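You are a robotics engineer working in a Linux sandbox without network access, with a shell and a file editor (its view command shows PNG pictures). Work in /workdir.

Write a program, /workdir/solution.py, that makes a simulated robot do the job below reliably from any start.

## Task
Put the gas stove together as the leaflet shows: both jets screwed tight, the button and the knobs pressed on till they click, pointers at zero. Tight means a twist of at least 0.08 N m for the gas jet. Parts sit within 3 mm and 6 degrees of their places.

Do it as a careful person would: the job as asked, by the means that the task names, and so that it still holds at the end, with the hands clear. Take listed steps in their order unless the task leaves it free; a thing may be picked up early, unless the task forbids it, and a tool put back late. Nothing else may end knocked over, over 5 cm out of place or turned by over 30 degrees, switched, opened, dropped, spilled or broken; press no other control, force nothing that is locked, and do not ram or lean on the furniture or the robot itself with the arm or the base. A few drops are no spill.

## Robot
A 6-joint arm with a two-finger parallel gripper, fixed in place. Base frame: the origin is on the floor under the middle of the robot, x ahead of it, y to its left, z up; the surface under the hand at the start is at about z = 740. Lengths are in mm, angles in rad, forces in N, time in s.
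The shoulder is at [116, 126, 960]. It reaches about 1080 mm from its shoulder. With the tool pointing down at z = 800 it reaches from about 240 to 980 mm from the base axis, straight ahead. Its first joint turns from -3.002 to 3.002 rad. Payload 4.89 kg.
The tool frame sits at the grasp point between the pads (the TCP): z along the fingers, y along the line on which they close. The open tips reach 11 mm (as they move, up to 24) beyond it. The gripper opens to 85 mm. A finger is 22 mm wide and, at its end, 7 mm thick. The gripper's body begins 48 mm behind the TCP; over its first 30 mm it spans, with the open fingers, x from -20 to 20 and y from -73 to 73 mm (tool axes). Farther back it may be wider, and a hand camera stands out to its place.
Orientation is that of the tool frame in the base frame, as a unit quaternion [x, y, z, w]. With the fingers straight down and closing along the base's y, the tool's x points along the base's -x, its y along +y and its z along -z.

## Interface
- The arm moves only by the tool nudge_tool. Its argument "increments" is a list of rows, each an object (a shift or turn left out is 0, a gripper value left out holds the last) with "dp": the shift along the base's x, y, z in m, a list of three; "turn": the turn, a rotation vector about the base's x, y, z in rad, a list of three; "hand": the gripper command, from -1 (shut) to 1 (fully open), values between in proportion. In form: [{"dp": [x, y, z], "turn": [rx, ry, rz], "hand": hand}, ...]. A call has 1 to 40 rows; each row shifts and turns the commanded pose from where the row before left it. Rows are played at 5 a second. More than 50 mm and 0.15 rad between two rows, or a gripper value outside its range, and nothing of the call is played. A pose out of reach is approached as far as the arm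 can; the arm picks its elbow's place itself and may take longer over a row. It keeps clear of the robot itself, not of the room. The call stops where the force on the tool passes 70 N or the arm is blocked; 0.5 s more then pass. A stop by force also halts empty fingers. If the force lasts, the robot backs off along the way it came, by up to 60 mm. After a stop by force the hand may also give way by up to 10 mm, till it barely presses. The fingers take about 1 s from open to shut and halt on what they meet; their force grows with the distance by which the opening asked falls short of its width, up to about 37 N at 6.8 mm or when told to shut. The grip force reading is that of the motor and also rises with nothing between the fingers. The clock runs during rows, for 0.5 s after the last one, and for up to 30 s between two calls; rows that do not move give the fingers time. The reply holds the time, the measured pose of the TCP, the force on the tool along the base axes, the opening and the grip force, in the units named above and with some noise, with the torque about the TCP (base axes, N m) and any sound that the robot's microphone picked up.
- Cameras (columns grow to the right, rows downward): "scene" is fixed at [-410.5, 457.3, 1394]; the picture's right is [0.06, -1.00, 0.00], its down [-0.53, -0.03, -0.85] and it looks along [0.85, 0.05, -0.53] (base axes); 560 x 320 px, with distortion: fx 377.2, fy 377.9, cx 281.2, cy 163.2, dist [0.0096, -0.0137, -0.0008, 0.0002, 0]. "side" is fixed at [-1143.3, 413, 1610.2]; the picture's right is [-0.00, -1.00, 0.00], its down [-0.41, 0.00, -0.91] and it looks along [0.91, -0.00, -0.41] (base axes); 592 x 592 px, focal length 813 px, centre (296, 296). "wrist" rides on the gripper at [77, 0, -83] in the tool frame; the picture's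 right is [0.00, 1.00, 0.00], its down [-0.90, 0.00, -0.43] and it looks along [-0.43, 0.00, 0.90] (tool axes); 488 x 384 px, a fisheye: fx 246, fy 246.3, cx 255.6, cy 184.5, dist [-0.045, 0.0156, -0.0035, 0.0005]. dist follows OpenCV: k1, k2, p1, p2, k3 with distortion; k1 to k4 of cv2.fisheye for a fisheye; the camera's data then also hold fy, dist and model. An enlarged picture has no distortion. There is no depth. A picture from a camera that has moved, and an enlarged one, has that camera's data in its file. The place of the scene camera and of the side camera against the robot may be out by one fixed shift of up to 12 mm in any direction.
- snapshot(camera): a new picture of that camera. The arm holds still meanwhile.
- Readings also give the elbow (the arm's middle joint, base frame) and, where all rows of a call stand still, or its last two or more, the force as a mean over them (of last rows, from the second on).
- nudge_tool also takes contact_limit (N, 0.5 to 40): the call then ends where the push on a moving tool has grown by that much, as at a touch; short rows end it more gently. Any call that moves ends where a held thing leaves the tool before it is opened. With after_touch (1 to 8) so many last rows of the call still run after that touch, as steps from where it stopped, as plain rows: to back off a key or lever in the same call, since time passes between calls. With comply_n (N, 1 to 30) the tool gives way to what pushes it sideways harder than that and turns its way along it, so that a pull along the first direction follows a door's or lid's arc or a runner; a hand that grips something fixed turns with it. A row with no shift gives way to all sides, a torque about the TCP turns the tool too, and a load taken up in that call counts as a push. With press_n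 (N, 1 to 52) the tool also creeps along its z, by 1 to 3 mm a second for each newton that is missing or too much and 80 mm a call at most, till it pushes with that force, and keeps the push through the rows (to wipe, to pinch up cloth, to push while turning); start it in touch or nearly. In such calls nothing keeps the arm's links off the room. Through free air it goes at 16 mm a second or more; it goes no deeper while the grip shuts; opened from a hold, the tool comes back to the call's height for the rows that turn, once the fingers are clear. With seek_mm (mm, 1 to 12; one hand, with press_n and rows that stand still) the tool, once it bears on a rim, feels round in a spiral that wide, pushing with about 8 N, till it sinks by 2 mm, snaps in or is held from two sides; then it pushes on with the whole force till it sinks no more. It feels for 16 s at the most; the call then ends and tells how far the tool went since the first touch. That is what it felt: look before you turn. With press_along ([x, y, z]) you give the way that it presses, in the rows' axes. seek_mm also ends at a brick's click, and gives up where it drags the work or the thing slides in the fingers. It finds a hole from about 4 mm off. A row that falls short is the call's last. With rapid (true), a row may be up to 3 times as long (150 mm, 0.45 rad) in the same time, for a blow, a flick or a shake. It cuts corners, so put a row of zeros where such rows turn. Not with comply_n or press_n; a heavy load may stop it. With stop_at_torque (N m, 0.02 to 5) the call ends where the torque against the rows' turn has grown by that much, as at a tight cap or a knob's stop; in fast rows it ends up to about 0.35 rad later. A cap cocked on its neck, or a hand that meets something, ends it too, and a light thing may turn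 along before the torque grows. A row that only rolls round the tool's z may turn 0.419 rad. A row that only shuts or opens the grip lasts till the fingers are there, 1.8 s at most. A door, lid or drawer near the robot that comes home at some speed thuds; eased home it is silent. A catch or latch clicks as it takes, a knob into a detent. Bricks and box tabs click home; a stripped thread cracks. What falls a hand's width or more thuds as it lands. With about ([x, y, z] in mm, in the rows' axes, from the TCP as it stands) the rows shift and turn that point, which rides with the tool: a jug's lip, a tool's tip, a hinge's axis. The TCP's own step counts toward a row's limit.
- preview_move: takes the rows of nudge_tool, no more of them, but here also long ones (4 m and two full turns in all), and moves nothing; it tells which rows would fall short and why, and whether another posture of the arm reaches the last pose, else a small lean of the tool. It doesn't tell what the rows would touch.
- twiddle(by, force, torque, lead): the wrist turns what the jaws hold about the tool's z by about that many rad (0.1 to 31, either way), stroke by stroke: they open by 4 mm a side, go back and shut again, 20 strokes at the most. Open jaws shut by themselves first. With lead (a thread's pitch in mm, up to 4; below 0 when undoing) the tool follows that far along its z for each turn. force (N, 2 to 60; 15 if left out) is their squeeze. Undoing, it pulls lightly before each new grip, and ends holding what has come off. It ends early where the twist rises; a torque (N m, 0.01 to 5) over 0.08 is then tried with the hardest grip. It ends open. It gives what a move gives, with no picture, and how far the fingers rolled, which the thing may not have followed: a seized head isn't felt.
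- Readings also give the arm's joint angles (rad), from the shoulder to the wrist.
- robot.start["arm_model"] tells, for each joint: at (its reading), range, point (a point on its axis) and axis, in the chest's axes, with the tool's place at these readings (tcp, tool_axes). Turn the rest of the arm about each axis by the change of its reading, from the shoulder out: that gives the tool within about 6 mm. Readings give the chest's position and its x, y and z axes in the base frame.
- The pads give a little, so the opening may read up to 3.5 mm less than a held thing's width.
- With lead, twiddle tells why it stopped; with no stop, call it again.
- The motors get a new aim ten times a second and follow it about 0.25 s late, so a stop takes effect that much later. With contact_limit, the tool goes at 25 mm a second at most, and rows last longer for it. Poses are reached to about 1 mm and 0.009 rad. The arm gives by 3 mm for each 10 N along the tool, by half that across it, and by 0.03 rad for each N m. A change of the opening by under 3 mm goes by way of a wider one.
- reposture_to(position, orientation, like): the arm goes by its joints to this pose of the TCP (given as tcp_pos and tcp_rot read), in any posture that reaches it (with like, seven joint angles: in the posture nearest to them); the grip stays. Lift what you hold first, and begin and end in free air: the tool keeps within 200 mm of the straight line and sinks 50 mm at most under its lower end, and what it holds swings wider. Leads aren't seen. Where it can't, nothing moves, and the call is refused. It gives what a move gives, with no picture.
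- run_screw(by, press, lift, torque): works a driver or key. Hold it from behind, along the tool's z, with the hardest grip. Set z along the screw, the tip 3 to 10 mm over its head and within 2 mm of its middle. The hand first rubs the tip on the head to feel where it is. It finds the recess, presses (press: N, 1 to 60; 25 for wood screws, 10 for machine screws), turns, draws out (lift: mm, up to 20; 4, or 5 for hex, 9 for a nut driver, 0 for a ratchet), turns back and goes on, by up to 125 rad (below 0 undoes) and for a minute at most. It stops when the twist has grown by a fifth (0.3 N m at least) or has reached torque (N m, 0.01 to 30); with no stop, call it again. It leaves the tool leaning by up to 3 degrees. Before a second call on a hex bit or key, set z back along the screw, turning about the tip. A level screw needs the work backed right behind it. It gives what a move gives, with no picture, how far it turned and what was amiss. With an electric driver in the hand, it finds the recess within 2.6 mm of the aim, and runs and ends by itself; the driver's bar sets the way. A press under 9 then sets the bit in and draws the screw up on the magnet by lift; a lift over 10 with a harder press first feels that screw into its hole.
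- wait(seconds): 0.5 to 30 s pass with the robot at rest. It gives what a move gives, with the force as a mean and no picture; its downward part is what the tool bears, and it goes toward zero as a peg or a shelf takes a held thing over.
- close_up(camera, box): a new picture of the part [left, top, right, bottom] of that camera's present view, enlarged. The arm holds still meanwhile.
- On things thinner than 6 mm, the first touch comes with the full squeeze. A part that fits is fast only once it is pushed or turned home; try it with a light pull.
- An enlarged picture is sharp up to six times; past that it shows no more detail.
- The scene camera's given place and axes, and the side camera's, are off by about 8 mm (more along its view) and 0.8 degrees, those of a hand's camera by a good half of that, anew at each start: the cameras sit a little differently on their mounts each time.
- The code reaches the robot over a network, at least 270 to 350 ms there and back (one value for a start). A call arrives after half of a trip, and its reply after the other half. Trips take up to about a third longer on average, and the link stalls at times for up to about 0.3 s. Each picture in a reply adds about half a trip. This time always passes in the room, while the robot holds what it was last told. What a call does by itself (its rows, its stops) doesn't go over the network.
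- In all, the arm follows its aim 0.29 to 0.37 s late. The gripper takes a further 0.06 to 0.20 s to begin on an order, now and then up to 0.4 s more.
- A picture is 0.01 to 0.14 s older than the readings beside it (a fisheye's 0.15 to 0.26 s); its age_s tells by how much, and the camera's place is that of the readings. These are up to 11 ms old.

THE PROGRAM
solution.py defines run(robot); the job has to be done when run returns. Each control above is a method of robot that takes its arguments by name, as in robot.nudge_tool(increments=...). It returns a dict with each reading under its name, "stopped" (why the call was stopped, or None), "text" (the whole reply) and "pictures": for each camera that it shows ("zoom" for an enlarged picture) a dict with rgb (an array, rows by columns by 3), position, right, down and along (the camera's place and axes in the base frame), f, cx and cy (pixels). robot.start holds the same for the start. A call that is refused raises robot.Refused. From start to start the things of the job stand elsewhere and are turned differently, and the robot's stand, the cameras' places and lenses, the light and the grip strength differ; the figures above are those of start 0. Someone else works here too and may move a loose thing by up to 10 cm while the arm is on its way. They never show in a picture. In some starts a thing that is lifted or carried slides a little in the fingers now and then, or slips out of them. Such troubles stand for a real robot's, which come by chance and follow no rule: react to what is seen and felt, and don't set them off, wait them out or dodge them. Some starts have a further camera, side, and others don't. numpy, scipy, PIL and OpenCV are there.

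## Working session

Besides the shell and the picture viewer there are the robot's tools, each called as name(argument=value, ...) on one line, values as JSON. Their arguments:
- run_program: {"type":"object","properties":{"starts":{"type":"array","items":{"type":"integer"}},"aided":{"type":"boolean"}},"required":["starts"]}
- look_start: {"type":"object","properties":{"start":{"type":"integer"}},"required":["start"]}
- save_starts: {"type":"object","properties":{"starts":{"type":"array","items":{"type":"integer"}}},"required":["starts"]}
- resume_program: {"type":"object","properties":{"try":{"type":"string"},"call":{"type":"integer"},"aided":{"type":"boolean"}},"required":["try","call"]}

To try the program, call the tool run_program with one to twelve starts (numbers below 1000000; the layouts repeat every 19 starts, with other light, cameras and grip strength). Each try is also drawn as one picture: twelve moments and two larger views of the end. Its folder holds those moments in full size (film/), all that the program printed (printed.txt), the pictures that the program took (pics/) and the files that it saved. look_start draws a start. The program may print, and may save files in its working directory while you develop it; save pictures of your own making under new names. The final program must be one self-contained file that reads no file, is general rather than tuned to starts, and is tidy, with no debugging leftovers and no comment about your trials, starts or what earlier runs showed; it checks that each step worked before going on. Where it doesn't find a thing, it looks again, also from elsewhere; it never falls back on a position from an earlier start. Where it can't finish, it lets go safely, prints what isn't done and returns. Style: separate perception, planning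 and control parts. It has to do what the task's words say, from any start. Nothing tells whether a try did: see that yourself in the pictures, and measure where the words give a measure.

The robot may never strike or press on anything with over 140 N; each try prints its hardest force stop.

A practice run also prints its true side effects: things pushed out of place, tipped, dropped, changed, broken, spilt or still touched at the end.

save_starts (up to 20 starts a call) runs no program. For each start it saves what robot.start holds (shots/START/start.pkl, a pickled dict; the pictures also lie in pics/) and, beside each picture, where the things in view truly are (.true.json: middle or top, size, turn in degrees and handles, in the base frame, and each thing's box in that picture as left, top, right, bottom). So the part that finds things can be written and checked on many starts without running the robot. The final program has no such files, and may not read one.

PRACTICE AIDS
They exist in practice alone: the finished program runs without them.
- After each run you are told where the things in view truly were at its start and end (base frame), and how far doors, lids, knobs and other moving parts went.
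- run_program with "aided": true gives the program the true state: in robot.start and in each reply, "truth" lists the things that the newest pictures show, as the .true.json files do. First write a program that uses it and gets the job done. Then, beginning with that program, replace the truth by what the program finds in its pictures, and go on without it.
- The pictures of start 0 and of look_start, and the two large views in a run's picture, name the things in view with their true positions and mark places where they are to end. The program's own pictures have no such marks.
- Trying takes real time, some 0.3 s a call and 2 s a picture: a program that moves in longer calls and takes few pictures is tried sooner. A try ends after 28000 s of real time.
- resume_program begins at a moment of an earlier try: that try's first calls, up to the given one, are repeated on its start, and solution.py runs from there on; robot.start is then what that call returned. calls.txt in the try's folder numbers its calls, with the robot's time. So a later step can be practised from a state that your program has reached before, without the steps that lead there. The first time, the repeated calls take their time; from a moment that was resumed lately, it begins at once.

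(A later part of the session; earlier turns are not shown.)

```bash
cd /workdir; wc -l src/*.py; cat src/p0_head.py src/p1_shapes.py src/p2_kit.py src/p2b_solid.py
```

```text
   64 src/p0_head.py
   88 src/p1_shapes.py
   89 src/p2_kit.py
   49 src/p2b_solid.py
  177 src/p3_view.py
  404 src/p4_find.py
  102 src/p4b_fallen.py
  309 src/p5_plan.py
  123 src/p6_ctrl.py
  369 src/p7_job.py
 1774 total
"""Puts the gas stove together in the order of its leaflet.

Lengths are in mm and angles in rad. A pose is a 4 x 4 matrix in the frame of the arm's readings.
The file has four parts: what is known of the kit, perception, planning and control.
"""
from collections import namedtuple
from dataclasses import dataclass, field
from functools import cached_property, lru_cache
from itertools import combinations, product

import cv2
import numpy as np
from scipy.linalg import block_diag
from scipy.optimize import least_squares
from scipy.spatial import cKDTree
from scipy.spatial.transform import Rotation

cv2.setNumThreads(1)

UP = np.array([0.0, 0.0, 1.0])


def turn(x=0.0, y=0.0, z=0.0):
    """The pose that turns by a rotation vector."""
    pose = np.eye(4)
    pose[:3, :3] = Rotation.from_rotvec([x, y, z]).as_matrix()
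    return pose


def shift(x=0.0, y=0.0, z=0.0):
    pose = np.eye(4)
    pose[:3, 3] = x, y, z
    return pose


def inverse(pose):
    return np.linalg.inv(pose)


def apply(pose, points):
    return np.asarray(points, float) @ pose[:3, :3].T + pose[:3, 3]


def rotvec(pose):
    return Rotation.from_matrix(pose[:3, :3]).as_rotvec()


def yaw_of(pose):
    return np.arctan2(pose[1, 0] - pose[0, 1], pose[0, 0] + pose[1, 1])


def tilt_of(pose):
    return np.arccos(np.clip(pose[2, 2], -1, 1))


def wrap(angle):
    return (angle + np.pi) % (2 * np.pi) - np.pi


def unit(vectors):
    return vectors / np.maximum(np.linalg.norm(vectors, axis=-1, keepdims=True), 1e-9)


DOWN = turn(y=np.pi)    # fingers down; the hand's camera then looks ahead along +x


# ======================================================================================
# The kit: shapes of the parts and their places on the stove
# ======================================================================================
# A shape is a table of points on a thing's edges. A row holds the point, the edge's direction,
# the normals of the two faces that meet there, and 1 if it shows only as an outline.

def outward(angles):
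    return np.stack([np.cos(angles), np.sin(angles), 0 * angles], -1)


def ring(radius, z, side=0):
    """A level circle, seen from above (side 0), on an outer wall (1) or on an inner wall (-1)."""
    out = outward(np.linspace(0, 2 * np.pi, int(24 + 1.5 * radius), endpoint=False))
    normal = side * out if side else 0 * out + UP
    return np.c_[radius * out + z * UP, np.cross(UP, out), normal, normal, np.zeros(len(out))]


def line(a, b, normal, other=None, outline=False):
    a, b = np.array(a, float), np.array(b, float)
    length = np.linalg.norm(b - a)
    count = int(max(2, min(length / 2, 8 + length / 8)))
    rest = np.r_[(b - a) / length, normal, normal if other is None else other, outline]
    return np.array([np.r_[a + (k + 0.5) / count * (b - a), rest] for k in range(count)])


def prism(corners, low, high, smooth=False):
    """An upright prism over corners that run anticlockwise; smooth ones show only their outline."""
    corners = np.c_[corners, np.zeros(len(corners))]
    following = np.roll(corners, -1, 0)
    faces = unit(np.cross(following - corners, UP))
    edges = []
    for a, b, face, before in zip(corners, following, faces, np.roll(faces, 1, 0)):
        if high > low:
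            edges.append(line(a + low * UP, a + high * UP, face, before, outline=True))
        if not smooth:
            edges.append(line(a + high * UP, b + high * UP, UP))
        if not smooth and high > low:
            edges.append(line(a + low * UP, b + low * UP, face))
    return np.vstack(edges)


def polygon(radius, count):
    return radius * outward(2 * np.pi * np.arange(count) / count)[:, :2]


def oblong(length, width):
    return np.array([[1, 1], [-1, 1], [-1, -1], [1, -1]]) * [length / 2, width / 2]


def cylinder(radius, low, high):
    return np.vstack([ring(radius, high), ring(radius, low, 1),
                      prism(polygon(radius, 48), low, high, smooth=True)])


def slab(corners, low, high, outline=False):
    """All edges of an upright prism over corners that run anticlockwise."""
    corners = np.c_[corners, np.zeros(len(corners))]
    following = np.roll(corners, -1, 0)
    faces = unit(np.cross(following - corners, UP))
    edges = []
    for a, b, face, before in zip(corners, following, faces, np.roll(faces, 1, 0)):
        edges += [line(a + low * UP, a + high * UP, face, before, outline),
                  line(a + low * UP, b + low * UP, face, -UP, outline),
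                  line(a + high * UP, b + high * UP, face, UP, outline)]
    return np.vstack(edges)


def lathe(profile):
    """All edges of a turned body. Its profile lists radii and heights and runs anticlockwise."""
    corners = np.insert(np.array(profile, float), 1, 0, axis=1)
    following = np.roll(corners, -1, 0)
    faces = unit(np.cross((0, 1, 0), following - corners))
    edges = []
    for a, b, face, before in zip(corners, following, faces, np.roll(faces, 1, 0)):
        if a[0] > 0:
            point = np.r_[a, 0, 1, 0, face, before, 0][None]
            edges += [moved(point, turn(z=yaw)) for yaw in np.arange(0, 2 * np.pi, 1 / (2 + a[0] / 3))]
        if face[0] > 0.5:
            side = line(a, b, *(apply(turn(z=yaw), face) for yaw in (-np.pi / 48, np.pi / 48)), outline=True)
            edges += [moved(side, turn(z=np.pi * k / 24)) for k in range(48)]
    return np.vstack(edges)


def moved(shape, pose):
    turned = [shape[:, k:k + 3] @ pose[:3, :3].T for k in (3, 6, 9)]
    return np.c_[apply(pose, shape[:, :3]), np.hstack(turned), shape[:, 12]]


@dataclass(eq=False)
class Kind:
    """A sort of part. Its frame lies in the middle of its underside as it stands upright."""
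    name: str
    shape: np.ndarray
    radius: float
    height: float
    face: tuple             # how it shows from above: height, inner radius, colour
    width: float            # what the fingers shut on
    tips: float             # height of the fingertips in the grip
    seat: float             # height of its underside over the stove's top once it is home
    lead: float             # how much higher it stands if it has missed its place
    floor: float = 3.0      # lowest height for the corner of a leaning finger
    grips: tuple = tuple((np.pi * k / 12, 0, 0) for k in range(24))     # yaw, shift along, across
    stances: int = 24       # how many yaws will do on the stove
    half_length: float = 0.0
    cant: float = 0.0       # how far the fingers point inwards when they grip off the middle

    @property
    def span(self):
        return 2 * (self.radius + self.half_length)


def crown(name, radius):
    shape = np.vstack([cylinder(radius, 12, 24), ring(radius - 5.1, 24), ring(radius - 5.3, 11.6, -1)])
    return Kind(name, shape, radius, 24, (24, radius - 5, "yellow"), 2 * radius, 12.5, 37, 8)


def cap(name, radius):
    shape = cylinder(radius - 0.1, 6.5, 12.3)
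    return Kind(name, shape, radius, 14, (12, 0, "dark"), 2 * radius, 6.8, 55, 6)


def bar(name, offsets):
    beam = moved(prism(oblong(17, 6), -62, 62, smooth=True), shift(z=86.5) @ turn(y=np.pi / 2))
    legs = [moved(prism(oblong(12, 6), 28, 76, smooth=True), shift(x)) for x in (-70.7, 70.7)]
    grips = tuple((yaw, along, 0) for yaw in (0, np.pi) for along in offsets)
    return Kind(name, np.vstack([beam, *legs]), 3, 95, None, 6, 81, 0, 17,
                grips=grips, stances=2, half_length=74)


DISH = Kind("drip dish",
            np.vstack([ring(54.9, 19), ring(51.8, 19), ring(43, 3), ring(16.2, 3), ring(54.9, 12, 1)]),
            55, 19, (18, 51.5, "grey"), 7.2, 9.5, 0, 17, floor=9.5, cant=0.42,
            grips=tuple((np.pi * k / 12, 0, side) for k in range(24) for side in (-50.1, 50.1)))
JET = Kind("gas jet",
           np.vstack([prism(polygon(9, 6), 0, 11.8), prism(polygon(5.7, 6), 12, 12), ring(0.8, 16)[::3]]),
           9, 16, (12, 0, "yellow"), 17.5, 3, 17, 7, grips=tuple((np.pi * (k + 0.5) / 6, 0, 0) for k in range(12)))
TUBE = Kind("mixer tube", np.vstack([cylinder(15, 0, 40), ring(12.3, 40), ring(11.3, 39, -1)]),
            15, 40, (40, 11.8, "grey"), 30, 20, 5, 28)
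KNOB = Kind("knob", np.vstack([cylinder(15.8, 0, 12.6), prism(oblong(7.4, 30), 25.6, 25.6)]),
            16, 26, (12, 0, "red"), 8, 16, 4, 12, floor=15.5,
            grips=((np.pi / 2, 0, 0), (-np.pi / 2, 0, 0)), stances=1)
BUTTON = Kind("button", cylinder(9.5, 0, 17), 9.5, 19, (18, 0, "yellow"), 19, 5, 4, 12)
LARGE_CROWN, SMALL_CROWN = crown("large flame crown", 29), crown("small flame crown", 22)
LARGE_CAP, SMALL_CAP = cap("large burner cap", 29), cap("small burner cap", 22)
LOWER_BAR, UPPER_BAR = bar("lower pan bar", (0, -20, 20, -40, 40)), bar("upper pan bar", (-20, 20, -40, 40))
BARS = LOWER_BAR, UPPER_BAR
LOOKALIKE = {JET: BUTTON, BUTTON: JET, LOWER_BAR: UPPER_BAR, UPPER_BAR: LOWER_BAR}
BAR_IN_RACK = 6             # height of a racked bar's feet over the table
BLADE = 8                   # how far a knob's pointer lies from its middle, towards -y

# The stove's frame lies on its top between the burners; the zero marks are towards -y.
STOVE_HEIGHT = 46
STOVE_MIDDLE, STOVE_HALF = shift(y=-22.5), np.array([178, 103.5])
LEFT, RIGHT = shift(-90), shift(90)
SPINDLES = [shift(x, -95) for x in (0, -90, 90)]
SOCKETS = [burner @ turn(z=np.pi * k / 4) @ shift(70.7) for burner in (LEFT, RIGHT) for k in (1, 3, 5, 7)]
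STOVE_SHAPE = np.vstack(
    [moved(np.vstack([prism(oblong(18.6, 12.6), 0, 11.9), prism(oblong(13.3, 7.3), 12, 12)]), at)
     for at in SOCKETS]
    + [moved(np.vstack([ring(15.4, 4), ring(10.6, 16.5)]), at) for at in (LEFT, RIGHT)]
    + [moved(ring(6.9, 3.7), at) for at in SPINDLES])

# The leaflet's steps in their order. A knob with no turn in the stove's frame points at zero.
STEPS = [(DISH, LEFT), (DISH, RIGHT), (JET, LEFT), (JET, RIGHT), (TUBE, LEFT), (TUBE, RIGHT),
         (LARGE_CROWN, LEFT), (SMALL_CROWN, RIGHT), (LARGE_CAP, LEFT), (SMALL_CAP, RIGHT),
         (LOWER_BAR, LEFT @ turn(z=np.pi / 4)), (LOWER_BAR, RIGHT @ turn(z=np.pi / 4)),
         (UPPER_BAR, LEFT @ turn(z=-np.pi / 4)), (UPPER_BAR, RIGHT @ turn(z=-np.pi / 4)),
         (BUTTON, SPINDLES[0]), (KNOB, SPINDLES[1]), (KNOB, SPINDLES[2])]


@dataclass(eq=False)
class Part:
    kind: Kind
    pose: np.ndarray
    sure: bool = False      # told from its lookalike at close range


@dataclass
class Solid:
    """A part as it shows from all sides, and the ways to take it wherever it has fallen."""
    colour: str
    profile: list           # of its turned body
    holds: list             # frames (the fingers shut along their y) with the width there
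    details: tuple = ()     # further edges
    period: float = 0.0     # the turn about its axis after which it looks the same; 0 if it is round

    @cached_property
    def shape(self):
        return np.vstack([lathe(self.profile), *self.details] if self.profile else self.details)


def girdle(height, width):
    return [(turn(z=np.pi * k / 12) @ shift(z=height), width) for k in range(24)]


def crown_solid(r):
    profile = [(0, 0), (10.7, 0), (10.7, 9), (r - 3, 9), (r, 12), (r, 24), (r - 5.2, 24), (r - 5.2, 11.6), (0, 11.6)]
    return Solid("yellow", profile, girdle(18, 2 * r))


def cap_solid(r):
    return Solid("dark", [(0, 0), (r - 6.8, 0), (r - 6.3, 6.5), (r, 6.5), (r, 12.3), (0, 14)], girdle(9.4, 2 * r))


def bar_solid(notch_on_top):
    lower, upper = [(-3.5, 78), (-3.5, 86.5), (3.5, 86.5), (3.5, 78)], [(3.5, 95), (3.5, 86.5), (-3.5, 86.5), (-3.5, 95)]
    outline = [(-76.7, 0), (-64.7, 0), (-64.7, 78), *lower * (not notch_on_top), (64.7, 78), (64.7, 0), (76.7, 0),
               (76.7, 91), (73, 95), *upper * notch_on_top, (-73, 95), (-76.7, 91)]
    holds = [(turn(z=yaw) @ shift(x, 0, 87), 6) for yaw in (0, np.pi) for x in (-40, -20, 20, 40)]
    holds += [(turn(z=yaw) @ shift(0, y, z), 12) for yaw in (-np.pi / 2, np.pi / 2) for y in (-70.7, 70.7) for z in (45, 60)]
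    return Solid("dark", [], holds, [moved(slab(outline, -3, 3, outline=True), turn(x=np.pi / 2))], np.pi)


SOLIDS = {
    DISH: Solid("grey", [(16.2, 0), (45, 0), (54.9, 12), (54.9, 19), (51.8, 19), (51.8, 13), (43, 3), (16.2, 3)],
                [(turn(z=yaw) @ shift(0, 1.04 * side, 14) @ turn(x=-DISH.cant * np.sign(side)), DISH.width)
                 for yaw, _, side in DISH.grips]),
    JET: Solid("yellow", [(0, 12), (5.2, 12), (2.6, 16), (0, 16)], girdle(6, 17), [slab(polygon(9, 6), 0, 12)], np.pi / 3),
    TUBE: Solid("grey", [(12, 0), (15, 0), (15, 40), (12, 40)], girdle(20, 30)),
    KNOB: Solid("red", [(3.7, 0), (15.9, 0), (15.9, 12.6), (14.5, 14), (0, 14), (0, 8), (3.7, 8)], girdle(6.5, 32),
                [slab(oblong(7.6, 30), 14, 25.8)], np.pi),
    BUTTON: Solid("yellow", [(3.7, 0), (9.5, 0), (9.5, 17), (8, 19), (0, 19), (0, 8), (3.7, 8)], girdle(9, 19)),
    LARGE_CROWN: crown_solid(29), SMALL_CROWN: crown_solid(22), LARGE_CAP: cap_solid(29), SMALL_CAP: cap_solid(22),
    LOWER_BAR: bar_solid(True), UPPER_BAR: bar_solid(False)}
```

```bash
cd /workdir; cat src/p3_view.py src/p4_find.py
```

```text
# ======================================================================================
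# Perception
# ======================================================================================

def blur(image, sigma):
    return cv2.GaussianBlur(image, (0, 0), sigma)


def sample(image, pixels):
    pixels = pixels.astype(np.float32)
    return cv2.remap(image, pixels[..., 0], pixels[..., 1], cv2.INTER_LINEAR)


def edge_field(rgb, sigma=0.8):
    """For each pixel the edge's doubled angle as a vector, of length 1 for any clear edge."""
    soft = blur(np.sqrt(rgb + 8), sigma)
    dx, dy = (cv2.Sobel(soft, cv2.CV_32F, a, 1 - a) / 8 for a in (1, 0))
    xx, yy, xy = (cv2.transform(a * b, np.ones((1, 3))) for a, b in ((dx, dx), (dy, dy), (dx, dy)))
    strength = xx + yy + 0.03
    return cv2.merge([(xx - yy) / strength, 2 * xy / strength])


def doubled(normals):
    x, y = normals[..., 0], normals[..., 1]
    return np.stack([x * x - y * y, 2 * x * y], -1)


class View:
    """A picture and its camera. error and bias correct the place that the camera is given."""

    def __init__(self, picture, error=np.eye(4), bias=np.zeros(3)):
        self.picture = picture
        self.pose = shift(*(picture["position"] - bias))
        axes = np.array([picture[name] for name in ("right", "down", "along")]).T
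        self.pose[:3, :3] = Rotation.from_matrix(axes).as_matrix()
        self.pose = self.pose @ error
        self.place = self.pose[:3, 3]
        self.focal = np.array([picture["f"], picture.get("fy", picture["f"])])
        self.centre = np.array([picture["cx"], picture["cy"]])
        self.size = np.array(picture["rgb"].shape[1::-1])

    @property
    def rgb(self):
        return self.picture["rgb"].astype(np.float32)

    def slopes(self, points):
        local = (np.asarray(points, float) - self.place) @ self.pose[:3, :3]
        return local[..., :2] / np.maximum(local[..., 2:], 1e-3)

    def bend(self, radius):
        """How far from the centre the lens puts a ray of that slope."""
        model, k = self.picture.get("model"), self.picture.get("dist")
        if model == "fisheye":
            angle = np.arctan(radius)
            return angle * np.polyval([*k[::-1], 1], angle ** 2)
        if model == "radial":
            return radius * np.polyval([k[4], k[1], k[0], 1], np.minimum(radius, 1.5) ** 2)
        return radius

    def project(self, points):
        slopes = self.slopes(points)
        radius = np.linalg.norm(slopes, axis=-1, keepdims=True) + 1e-9
        return slopes * self.bend(radius) / radius * self.focal + self.centre

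    def rays(self, pixels):
        flat = (pixels - self.centre) / self.focal
        radii = np.tan(np.linspace(0, 1.5, 600))
        radius = np.interp(np.linalg.norm(flat, axis=-1, keepdims=True), self.bend(radii), radii)
        return unit(np.c_[unit(flat) * radius, np.ones(len(flat))]) @ self.pose[:3, :3].T

    def inside(self, pixels, margin=3):
        return ((pixels > margin) & (pixels < self.size - 1 - margin)).all(-1)

    def scale(self, point):
        """Pixels for each mm at that point."""
        return self.focal[0] / ((point - self.place) @ self.pose[:3, 2])


class EdgeFit:
    """Lays a shape on the edges that one or more views show."""

    def __init__(self, shape, views):
        self.shape, self.views = shape, views
        self.images = [blur(np.sqrt(view.rgb + 8), 0.7) for view in views]
        self.fields = [edge_field(view.rgb, 1.0) for view in views]

    def visible(self, pose, view):
        """The shape's points that face the camera, their pixels and the edges' normals there."""
        shape = moved(self.shape, pose)
        towards = unit(view.place - shape[:, :3])
        first, second = ((towards * shape[:, k:k + 3]).sum(1) for k in (6, 9))
        seen = np.where(shape[:, 12] > 0, first * second < 0, np.maximum(first, second) > 0.12)
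        pixels = view.project(shape[:, :3])
        seen &= view.inside(pixels, 6)
        along = unit(view.project(shape[seen, :3] + 0.1 * shape[seen, 3:6]) - pixels[seen])
        return self.shape[seen, :3], pixels[seen], along[:, ::-1] * [1, -1]

    def marks(self, pose):
        """How well the views bear out each visible point of the shape's edges."""
        marks = [0.0]
        for view, field in zip(self.views, self.fields):
            _, pixels, normals = self.visible(pose, view)
            if len(pixels):
                marks.extend((sample(field, pixels[None])[0] * doubled(normals)).sum(1))
        return np.array(marks)

    def quality(self, pose):
        return self.marks(pose).mean()

    def search(self, poses, shifts, softness):
        """The best of the poses, each tried with all shifts (in base axes)."""
        fields = [blur(field, softness * view.scale(poses[0][:3, 3]))
                  for view, field in zip(self.views, self.fields)]
        best = -np.inf, poses[0]
        for pose in poses:
            marks, count = np.zeros(len(shifts)), 1
            for view, field in zip(self.views, fields):
                points, pixels, normals = self.visible(pose, view)
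                if len(points):
                    points = apply(pose, points)
                    slope = np.stack([view.project(points + axis) - pixels for axis in np.eye(3)])
                    found = sample(field, pixels + np.tensordot(shifts, slope, 1))
                    marks += (found * doubled(normals)).sum((1, 2))
                    count += len(points)
            if marks.max() / count > best[0]:
                best = marks.max() / count, shift(*shifts[marks.argmax()]) @ pose
        return best[1]

    def nearest_edges(self, image, pixels, normals, reach):
        """How far along its normal each pixel has an edge, and how clear that is."""
        steps = np.arange(-reach - 1, reach + 1.1, 0.5)
        profile = sample(image, pixels[:, None] + steps[:, None] * normals[:, None])
        strength = np.linalg.norm(profile[:, 2:] - profile[:, :-2], axis=-1)
        left, middle, right = strength[:, :-2], strength[:, 1:-1], strength[:, 2:]
        steps = steps[2:-2]
        worth = np.sqrt(middle) * np.exp(-(steps / reach) ** 2) * (middle >= np.maximum(left, right))
        at = np.arange(len(pixels)), worth.argmax(1)
        between = (right[at] - left[at]) / (4 * middle[at] - 2 * left[at] - 2 * right[at] + 1e-6)
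        clear = (worth[at] > 0) * middle[at] ** 2 / (middle[at] ** 2 + 0.06)
        return steps[at[1]] + 0.5 * np.clip(between, -1, 1), clear

    def refine(self, pose, axes, free, reach=1.2):
        """Moves the pose onto the edges. free numbers the shifts (0-2) and turns (3-5) allowed in axes."""
        def step(pose, change):
            whole = np.zeros(6)
            whole[list(free)] = change
            frame = axes.copy()
            frame[:3, 3] = apply(pose, self.shape[:, :3].mean(0))
            return frame @ shift(*whole[:3]) @ turn(*whole[3:] / 20) @ inverse(frame) @ pose

        for width in reach * np.array([1, 1, 0.7, 0.7, 0.5, 0.5, 0.4]):
            rows, gaps, weights = [], [], []
            for view, image in zip(self.views, self.images):
                points, pixels, normals = self.visible(pose, view)
                if len(points) < 5:
                    continue
                scale = view.scale(pose[:3, 3])
                span = max(2.0, width * scale)
                gap, clear = self.nearest_edges(image, pixels, normals, span)
                rows.append(np.stack([((view.project(apply(step(pose, change), points)) - pixels)
                                       * normals).sum(1) * 100 for change in np.eye(len(free)) / 100], 1))
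                gaps.append(gap)
                weights.append(clear / (1 + (3 * gap / span) ** 2))
            if not rows:
                break
            rows, gaps, weights = np.vstack(rows), np.hstack(gaps), np.hstack(weights)
            normal = rows.T @ (rows * weights[:, None]) + np.eye(len(free))
            pose = step(pose, np.linalg.solve(normal, rows.T @ (gaps * weights)))
        return pose


def lattice(span, step, *axes):
    """Shifts within span along each of the axes."""
    steps = np.arange(-span, span + step / 2, step)
    return np.array(list(product(steps, repeat=len(axes)))) @ np.array(axes, float)


def ramp(values, low, high):
    return np.clip((values - low) / (high - low), 0, 1)


def colour(rgb, name):
    """How well each pixel has that colour, from 0 to 1."""
    red, green, blue = rgb[..., 0], rgb[..., 1], rgb[..., 2]
    if name == "blue":
        return ramp((blue - red) / (blue + 5), 0.25, 0.45)
    if name == "red":
        return ramp((red - np.maximum(green, blue)) / (red + 10), 0.3, 0.45)
    if name == "yellow":
        return ramp((np.minimum(red, 1.3 * green) - blue) / (red + 10), 0.2, 0.45)
    grey = 1 - ramp(np.ptp(rgb, axis=-1) / (rgb.max(-1) + 10), 0.2, 0.4)
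    if name == "dark":
        light = rgb.mean(-1)
        return grey * (1 - ramp(light / np.percentile(light, 65), 0.45, 0.85))
    return grey


def correlate(image, kernel):
    return cv2.filter2D(image, -1, kernel.astype(np.float32), borderType=cv2.BORDER_CONSTANT)


class Plan:
    """A level grid of 2 * half mm round a frame, onto which views are laid as seen from above."""

    def __init__(self, frame, half, step):
        self.frame, self.step = frame, step
        self.count = 8 * np.ceil(np.array(half) / (4 * step)).astype(int)

    def local(self, columns, rows):
        return (np.stack([columns, rows], -1) - (self.count - 1) / 2) * self.step

    def point(self, columns, rows, height=0.0):
        flat = self.local(columns, rows)
        return apply(self.frame, np.concatenate([flat, 0 * flat[..., :1] + height], -1))

    def points(self):
        return self.point(*np.meshgrid(*map(np.arange, self.count)))

    def offsets(self, span):
        """The x and y of a kernel's cells."""
        cells = int(span / self.step)
        return np.stack(np.meshgrid(*[np.arange(-cells, cells + 1) * self.step] * 2), -1)

    def lay(self, view, height=0.0):
        """The view's colours at that height, and how well it shows each cell."""
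        points = self.point(*np.meshgrid(*[np.arange(1.5, n, 4) for n in self.count]), height)
        pixels = view.project(points)
        across, down = np.moveaxis(view.slopes(points), -1, 0)
        past_fingers = (down < 0.12) | ((abs(across) < 0.25) & (down < 0.5))
        towards = view.place - points
        weight = (view.inside(pixels, 8) & past_fingers & (np.hypot(across, down) < 1.4)) \
            * (view.focal[0] * towards[..., 2] / (towards ** 2).sum(-1)) ** 2
        size = tuple(map(int, self.count))
        return sample(view.rgb, cv2.resize(pixels, size)), cv2.resize(weight.astype(np.float32), size)

    def merge(self, views, height=0.0):
        """The mean colours and edge field of the views at that height."""
        colours, edges, weights = (np.zeros((*self.count[::-1], n), np.float32) for n in (3, 2, 1))
        for view in views:
            rgb, weight = self.lay(view, height)
            x, y, width, length = cv2.boundingRect((weight > 0).astype(np.uint8))
            if width:
                shown = np.s_[y:y + length, x:x + width]
                rgb, weight = rgb[shown], weight[shown][..., None]
                colours[shown] += rgb * weight
                edges[shown] += edge_field(rgb, 0.6) * weight
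                weights[shown] += weight
        return colours / (weights + 1e-3), edges / (weights + 1e-3)

    def best_oblong(self, image, half, flank, yaws):
        """For each cell, how well the image shows an oblong there and nothing beside it, and its yaw."""
        offsets = self.offsets(np.hypot(*half) + flank)
        best, best_yaw = np.full(image.shape, -1.0), np.zeros(image.shape)
        for yaw in yaws:
            beyond = (abs(offsets @ turn(z=yaw)[:2, :2]) - half).max(-1)
            within, beside = beyond < 0, (beyond > flank / 4) & (beyond < flank)
            marks = correlate(image, within / within.sum() - 0.6 * beside / beside.sum())
            best_yaw[marks > best] = yaw
            best = np.maximum(best, marks)
        return best, best_yaw

    def peaks(self, marks, spacing, count):
        """The best cells of a map, each with its mark, place and index."""
        marks, found = marks.astype(np.float32), []
        for _ in range(count):
            row, column = np.unravel_index(marks.argmax(), marks.shape)
            found.append((marks[row, column], self.point(column, row), (row, column)))
            cv2.circle(marks, (int(column), int(row)), int(spacing / self.step), -9, -1)
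        return found


# ---------------------------------------------------------------- the stove and the camera's mount

def spot_stove(view, plan):
    """The mark and rough pose of the blue top's middle; its front and back are not told apart."""
    points = plan.points()
    pixels = view.project(points)
    blue = colour(sample(view.rgb, pixels), "blue") * view.inside(pixels)
    marks, yaws = plan.best_oblong(blue, STOVE_HALF, 30, np.radians(np.arange(0, 180, 3)))
    mark, place, cell = plan.peaks(marks, 1, 1)[0]
    return mark, shift(*place) @ turn(z=yaw_of(plan.frame) + yaws[cell])


def find_specks(view, frame):
    """Where the view shows the enamel's white specks on the level of that frame."""
    plan = Plan(frame, (200, 130), 0.5)
    rgb, weight = plan.lay(view)
    soft = blur(rgb, 2)
    enamel = ((soft[..., 2] - soft[..., 0] > 0.18 * soft[..., 2] + 3) & (weight > 0)).astype(np.uint8)
    enamel = cv2.erode(cv2.morphologyEx(enamel, cv2.MORPH_CLOSE, np.ones((7, 7))), np.ones((13, 13)),
                       borderValue=0) > 0
    if not enamel.any():
        return np.zeros((0, 3))
    light = rgb[..., 0] + rgb[..., 1]
    spot = blur(light, 1.1) - blur(light, 2.8)
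    least = max(4, 7.5 * np.median(abs(spot[enamel])))
    y, x = np.nonzero((spot == cv2.dilate(spot, np.ones((7, 7)))) & (spot > least) & enamel)
    top = 4 * spot[y, x] + 1e-6
    left, right, above, below = spot[y, x - 1], spot[y, x + 1], spot[y - 1, x], spot[y + 1, x]
    return plan.point(x + (right - left) / (top - 2 * left - 2 * right),
                      y + (below - above) / (top - 2 * above - 2 * below))


def pair_up(first, second, reach, tolerance):
    """Indices of the points that agree on the likeliest shift between two sets."""
    shifts = (first[:, None, :2] - second[None, :, :2]).reshape(-1, 2)
    shifts = shifts[np.hypot(*shifts.T) < reach]
    if len(shifts) == 0:
        return np.zeros((2, 0), int)
    votes = cKDTree(shifts).query_ball_point(shifts, tolerance, return_length=True)
    gaps, partners = cKDTree(second[:, :2]).query(first[:, :2] - shifts[votes.argmax()])
    return np.array([np.nonzero(gaps < tolerance)[0], partners[gaps < tolerance]])


def fit_mount(pictures, tools):
    """The camera's stated pose on the hand, and by how much its stated places differ from the readings."""
    cameras = [View(picture).pose for picture in pictures]
    rows = np.vstack([np.c_[tool[:3, :3], np.eye(3)] for tool in tools] + [np.eye(6)[3:] * 0.05])
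    gaps = np.hstack([camera[:3, 3] - tool[:3, 3] for camera, tool in zip(cameras, tools)] + [np.zeros(3)])
    solution = np.linalg.lstsq(rows, gaps, rcond=None)[0]
    mount = shift(*solution[:3])
    turns = [tool[:3, :3].T @ camera[:3, :3] for camera, tool in zip(cameras, tools)]
    mount[:3, :3] = Rotation.from_matrix(turns).mean().as_matrix()
    return mount, solution[3:]


def calibrate(views, frame):
    """The error of the camera's mount that makes all views agree on the specks.

    Gives that error, the specks' places and how far the views still disagree (None if too few agree).
    """
    rays = [apply(inverse(view.pose), find_specks(view, frame)) for view in views]

    def land(guess):
        cameras = [view.pose @ shift(*guess[:3]) @ turn(*guess[3:6]) for view in views]
        turned = [ray @ camera[:3, :3].T for ray, camera in zip(rays, cameras)]
        return [camera[:3, 3] + ray * (guess[6] - camera[2, 3]) / ray[:, 2:]
                for ray, camera in zip(turned, cameras)]

    def match(guess, reach, tolerance):
        specks = land(guess)
        found = [(a, b, *pair_up(specks[a], specks[b], reach, tolerance))
                 for a, b in combinations(range(len(views)), 2)]
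        return [pairs for pairs in found if len(pairs[2]) > 15]

    def misfit(guess, matches):
        specks = land(guess)
        return np.vstack([specks[a][i] - specks[b][j] for a, b, i, j in matches])[:, :2].ravel()

    guesses = [np.r_[0, 0, depth, 0, 0, 0, frame[2, 3]] for depth in (0, -12, 12, -24, 24)]
    guess = max(guesses, key=lambda guess: sum(len(pairs[2]) for pairs in match(guess, 25, 1.2)))
    for reach, tolerance in ((25, 1.2), (6, 0.9), (2, 0.7)):
        matches = match(guess, reach, tolerance)
        if len(matches) < len(views):
            return None
        guess = least_squares(misfit, guess, args=(matches,), loss="soft_l1", f_scale=0.3, x_scale="jac").x
    specks = np.vstack(land(guess))
    groups = cKDTree(specks).query_ball_point(specks, 0.8)
    specks = np.array([specks[group].mean(0) for k, group in enumerate(groups) if k == min(group)])
    return shift(*guess[:3]) @ turn(*guess[3:6]), specks, misfit(guess, matches).std()


def fit_stove(views, middle):
    """The bare stove's exact pose from the rough pose of its middle, and the fit's quality."""
    fit = EdgeFit(STOVE_SHAPE, views[:1])
    poses = [middle @ turn(z=half + yaw) @ inverse(STOVE_MIDDLE)
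             for half in (0, np.pi) for yaw in np.radians(np.arange(-5, 5.1, 1))]
    pose = fit.search(poses, lattice(24, 1.5, *np.eye(3)[:2]), 1.0)
    fit = EdgeFit(STOVE_SHAPE, views)
    pose = fit.refine(fit.refine(pose, np.eye(4), (0, 1, 5), 2.5), np.eye(4), (0, 1, 5))
    return pose, fit.quality(pose)


def follow_stove(view, stove, specks, reach):
    """The stove's pose within reach of the given one, by its specks (known in its frame), or None."""
    seen = apply(inverse(stove), find_specks(view, stove @ STOVE_MIDDLE))
    tries = [pair_up(apply(turn(z=yaw), seen), specks, reach, 0.8) for yaw in np.arange(-reach, reach + 1, 2) / 250]
    i, j = max(tries, key=lambda pairs: pairs.shape[1])
    if len(i) < max(13, len(seen) / 6):
        return None
    if np.linalg.norm((specks[j] - seen[i]).mean(0)) < 0.5 and np.std(specks[j] - seen[i]) < 0.4:
        return stove
    change = least_squares(lambda c: (apply(shift(*c[:2]) @ turn(z=c[2]), specks[j]) - seen[i]).ravel(),
                           np.zeros(3), loss="soft_l1").x
    return stove @ shift(*change[:2]) @ turn(z=change[2])


# ---------------------------------------------------------------- the table and what stands on it

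def find_leaflet(views, table):
    """The leaflet's frame (on its foot line, y towards its back), half width and run per rise, or None."""
    sift = cv2.SIFT_create(700)
    marks = []
    for view in views:
        keys, codes = sift.detectAndCompute(cv2.cvtColor(view.picture["rgb"], cv2.COLOR_RGB2GRAY), None)
        if len(keys) > 5:
            marks.append((view.place, view.rays(np.array([key.pt for key in keys])), codes))
    cloud = [np.zeros((0, 3))]
    for (a, rays_a, codes_a), (b, rays_b, codes_b) in combinations(marks, 2):
        pairs = [(best.queryIdx, best.trainIdx) for best, second in cv2.BFMatcher().knnMatch(codes_a, codes_b, 2)
                 if best.distance < 0.8 * second.distance]
        if pairs and np.linalg.norm(b - a) > 100:
            first, second = rays_a[[i for i, _ in pairs]], rays_b[[j for _, j in pairs]]
            normal = np.cross(first, second)
            depth = (np.cross(b - a, second) * normal).sum(1) / ((normal ** 2).sum(1) + 1e-9)
            meet = (abs(unit(normal) @ (b - a)) < 4) & (depth > 200) & (depth < 900)
            cloud.append((a + first * depth[:, None])[meet])
    cloud = apply(inverse(table), np.vstack(cloud))
    cloud = cloud[(cloud[:, 2] > 15) & (cloud[:, 2] < 330) & (np.hypot(*cloud[:, :2].T) < 480)]
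    if len(cloud) < 30:
        return None
    best = np.zeros(len(cloud), bool)
    for a, b, c in cloud[np.random.default_rng(0).integers(len(cloud), size=(3000, 3))]:
        normal = unit(np.cross(b - a, c - a))
        near = abs((cloud - a) @ normal) < 4
        if 0.15 < abs(normal[2]) < 0.75 and near.sum() > best.sum():
            best = near
    if best.sum() < 25:
        return None
    sheet = cloud[best]
    middle = sheet.mean(0)
    normal = np.linalg.svd(sheet - middle, full_matrices=False)[2][2]
    normal *= np.sign(normal[2])
    run = normal[2] / np.hypot(*normal[:2])
    frame = shift(*middle[:2]) @ turn(z=np.arctan2(normal[0], -normal[1])) @ shift(y=-run * middle[2])
    low, high = np.percentile(apply(inverse(frame), sheet)[:, 0], (1, 99))
    return table @ frame @ shift((low + high) / 2), (high - low) / 2 + 25, run


def find_rims(views, table):
    """The table's left, right and near edge, each as outward normal and its distance from the origin."""
    plan = Plan(table, (720, 720), 3)
    field = plan.merge(views)[1]
    cells = plan.local(*np.meshgrid(*map(np.arange, plan.count)))

    def strongest(yaw):
        normal = outward(np.array(yaw))[:2]
        out, beside = cells @ normal, cells @ [-normal[1], normal[0]]
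        band = (out > 230) & (out < 700) & (abs(beside) < 270)
        marks = np.bincount((out[band] / 3).astype(int), field[band] @ doubled(normal)) / 180
        return marks.max(), yaw, 3 * marks.argmax() + 1.5

    sides = np.pi * np.array([0.5, 1, 1.5])
    rims = max(([strongest(yaw + side) for side in sides] for yaw in np.radians(np.arange(-35, 35, 0.7))),
               key=lambda rims: sum(rim[0] for rim in rims))
    normals = [table[:3, :3] @ outward(np.array(yaw)) for _, yaw, _ in rims]
    return [(normal, normal @ table[:3, 3] + (distance if mark > 0.2 else 700))
            for normal, (mark, _, distance) in zip(normals, rims)]


def round_marks(plan, kind, rgb, field):
    """For each cell, how much the top of a round part of that kind seems to lie there."""
    _, inner, name = kind.face
    offsets = plan.offsets(kind.radius + 12)
    radius = np.linalg.norm(offsets, axis=-1)
    rims = sum(np.exp(-(radius - r) ** 2 / 2) / r for r in (kind.radius - 0.3, inner) if r)
    kernel = doubled(unit(offsets)) * (rims / rims.sum())[..., None]
    marks = sum(correlate(field[..., k].copy(), kernel[..., k]) for k in range(2))
    top = (radius < kind.radius - 1) & (radius >= inner)
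    around = (radius > kind.radius + 6) & (radius < kind.radius + 12)
    top, around = top / top.sum(), around / around.sum()
    if name == "dark":
        darker = ramp(correlate(np.log(rgb.mean(-1) + 5), around - top), 0.05, 0.45)
        return marks + 0.6 * darker * correlate(colour(rgb, "grey"), top)
    return marks + 0.6 * correlate(colour(rgb, name), top if name == "grey" else top - around)


def notch_on_top(views, pose):
    """Above 0 if the views show a gap in the upper edge of the bar at that pose, below 0 if in the lower."""
    total = 0.0
    for view in views:
        x, y, z = unit(apply(inverse(pose), view.place) - 86.5 * UP)
        spots = [[(along + k, 0, height) for k in (-1, 0, 1)] for height in (92.5, 80.5) for along in (0, -11, 11)]
        pixels = view.project(apply(pose, spots))
        if view.inside(pixels).all() and abs(y) > max(0.25, 1.3 * abs(x)):
            light = np.log(sample(view.rgb, pixels).mean((1, 2)) + 5).reshape(2, 3)
            gaps = light[:, 0] - light[:, 1:].mean(1)
            total += (gaps[0] - gaps[1]) * view.scale(pose[:3, 3]) ** 2
    return total


def fit_standing(kind, views, guess, span, turns=None):
    """The pose of a part that stands upright near the guess, and the fit's quality."""
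    if turns is None:
        turns = np.arange(-4, 5) if kind in BARS else {JET: range(0, 60, 5), KNOB: range(0, 180, 5)}.get(kind, [0])
    fit = EdgeFit(kind.shape, views)
    along = guess[:3, 0] * (2.5 if kind in BARS else 1)
    pose = fit.search([guess @ turn(z=yaw) for yaw in np.radians(turns)], lattice(span, 0.8, along, guess[:3, 1]), 0.4)
    pose = fit.refine(pose, np.eye(4), (0, 1, 5) if len(turns) > 1 else (0, 1))
    if kind is KNOB:
        ends = [[(0, side * (BLADE + k), 26) for k in range(-3, 4)] for side in (-1, 1)]
        white = sum(sample(view.rgb, view.project(apply(pose, ends)))[..., 1].mean(1) for view in views)
        pose = pose @ turn(z=np.pi * (white[1] > white[0]))
    return pose, fit.quality(pose)


def best_views(views, point, count):
    """The views that show that point largest and clear of the fingers."""
    showing = [view for view in views if view.inside(view.project(point), 12) and view.slopes(point)[1] < 0.12]
    return sorted(showing, key=lambda view: np.linalg.norm(view.place - point) / view.focal[0])[:count]


def find_bars(views, table, is_free, grey):
    """Marks and parts for the bars that may stand in the wooden racks."""
    plan = Plan(table @ shift(-50), (430, 700), 3)
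    black = 1 - ramp(plan.merge(views, BAR_IN_RACK + 90)[0].mean(-1) / grey.mean(), 0.35, 0.7)
    wood = cv2.blur(colour(plan.merge(views, 25)[0] * grey.mean() / grey, "yellow"), (17, 17))
    marks, yaws = plan.best_oblong(black, np.array([74, 4]), 16, np.radians(np.arange(0, 180, 3)))
    found = []
    for mark, place, cell in plan.peaks(marks * (wood > 0.2) * is_free(plan.points()), 25, 10):
        guess = shift(*place + BAR_IN_RACK * UP) @ turn(z=yaw_of(table) + yaws[cell])
        if mark > 0.2 and all(gap_to(part, place) > 12 for _, part in found):
            near = best_views(views, place + 90 * UP, 4)
            pose, quality = fit_standing(LOWER_BAR, near, guess, 12)
            if quality > 0.35:
                found.append((1.5 + quality, Part(BARS[int(notch_on_top(near, pose) < 0)], pose)))
    return found


def gap_to(part, point):
    """How far a point lies beside a part, seen from above."""
    along, across, _ = apply(inverse(part.pose), point)
    return np.hypot(max(0, abs(along) - part.kind.half_length), across) - part.kind.radius


def find_parts(views, table, is_free, wanted):
    """The loose parts that stand on the table. wanted lists their kinds; is_free tells where they may be."""
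    plan = Plan(table @ shift(-50), (430, 700), 1.5)
    free = is_free(plan.points())
    rgb = plan.merge(views)[0]
    grey = np.median(rgb[free & (rgb[..., 0] > 0)], axis=0)
    found = find_bars(views, table, is_free, grey) if set(wanted) & set(BARS) else []
    for height in sorted({kind.face[0] for kind in wanted if kind.face}):
        rgb, field = plan.merge(views, height)
        for kind in {kind for kind in wanted if kind.face and kind.face[0] == height}:
            marks = round_marks(plan, kind, rgb * grey.mean() / grey, field) * free
            found += [(mark, Part(kind, shift(*place))) for mark, place, _ in plan.peaks(marks, 15, 5) if mark > 0.75]
    parts, left = [], list(wanted)
    for _, part in sorted(found, key=lambda entry: -entry[0]):
        kind = part.kind if part.kind in left else LOOKALIKE.get(part.kind)
        apart = [min(gap_to(other, part.pose[:3, 3]), gap_to(part, other.pose[:3, 3])) for other in parts]
        if kind in left and min(apart, default=99) > 12:
            left.remove(kind)
            parts.append(Part(kind, part.pose))
    return parts


def fit_held(kind, view, tool, expected):
    """The pose of the part in the fingers, given the pose expected there, and the fit's quality."""
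    fit = EdgeFit(kind.shape, [view])
    expected = tool @ expected
    grip = tool @ shift(z=18)
    if kind is DISH:
        swings = [turn(roll, pitch) for roll in np.arange(-0.4, 0.41, 0.04) for pitch in np.arange(-0.2, 0.21, 0.05)]
        pose = fit.search([grip @ swing @ inverse(grip) @ expected for swing in swings],
                          lattice(4, 1, tool[:3, 0], tool[:3, 2]), 0.8)
        pose = fit.refine(fit.refine(pose, tool, range(5), 2.5), tool, range(5))
        return inverse(tool) @ pose, fit.quality(pose)
    still = fit.refine(expected, tool, (0, 1))
    slid = fit.search([grip @ turn(y=pitch) @ inverse(grip) @ still for pitch in np.arange(-0.4, 0.41, 0.04)],
                      lattice(9, 0.6, tool[:3, 0], tool[:3, 2]), 0.3)
    slid = fit.refine(slid, tool, (0, 1, 2, 4))
    pose = slid if fit.quality(slid) > fit.quality(still) + 0.08 else still
    return inverse(tool) @ pose, fit.quality(pose)


def fit_lean(view, home):
    """How far the beam of a bar that stands in its sockets leans aside (in base axes), and the fit's quality."""
    fit = EdgeFit(LOWER_BAR.shape, [view])
    pose = fit.search([home @ turn(x=lean) for lean in np.arange(-0.13, 0.131, 0.004)], np.zeros((1, 3)), 0.3)
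    return apply(pose, 86.5 * UP) - apply(home, 86.5 * UP), fit.quality(pose)


def fit_seated(kind, view, home):
    """How far over its home a part stands on the stove, and the fit's quality."""
    fit = EdgeFit(kind.shape, [view])
    turns = np.radians(range(0, 60, 5)) if kind is JET else [0]
    pose = fit.search([home @ turn(z=yaw) for yaw in turns], np.arange(-2, kind.lead + 2, 0.3)[:, None] * UP, 0.5)
    return pose[2, 3] - home[2, 3], fit.quality(fit.refine(pose, np.eye(4), (0, 1)))
```

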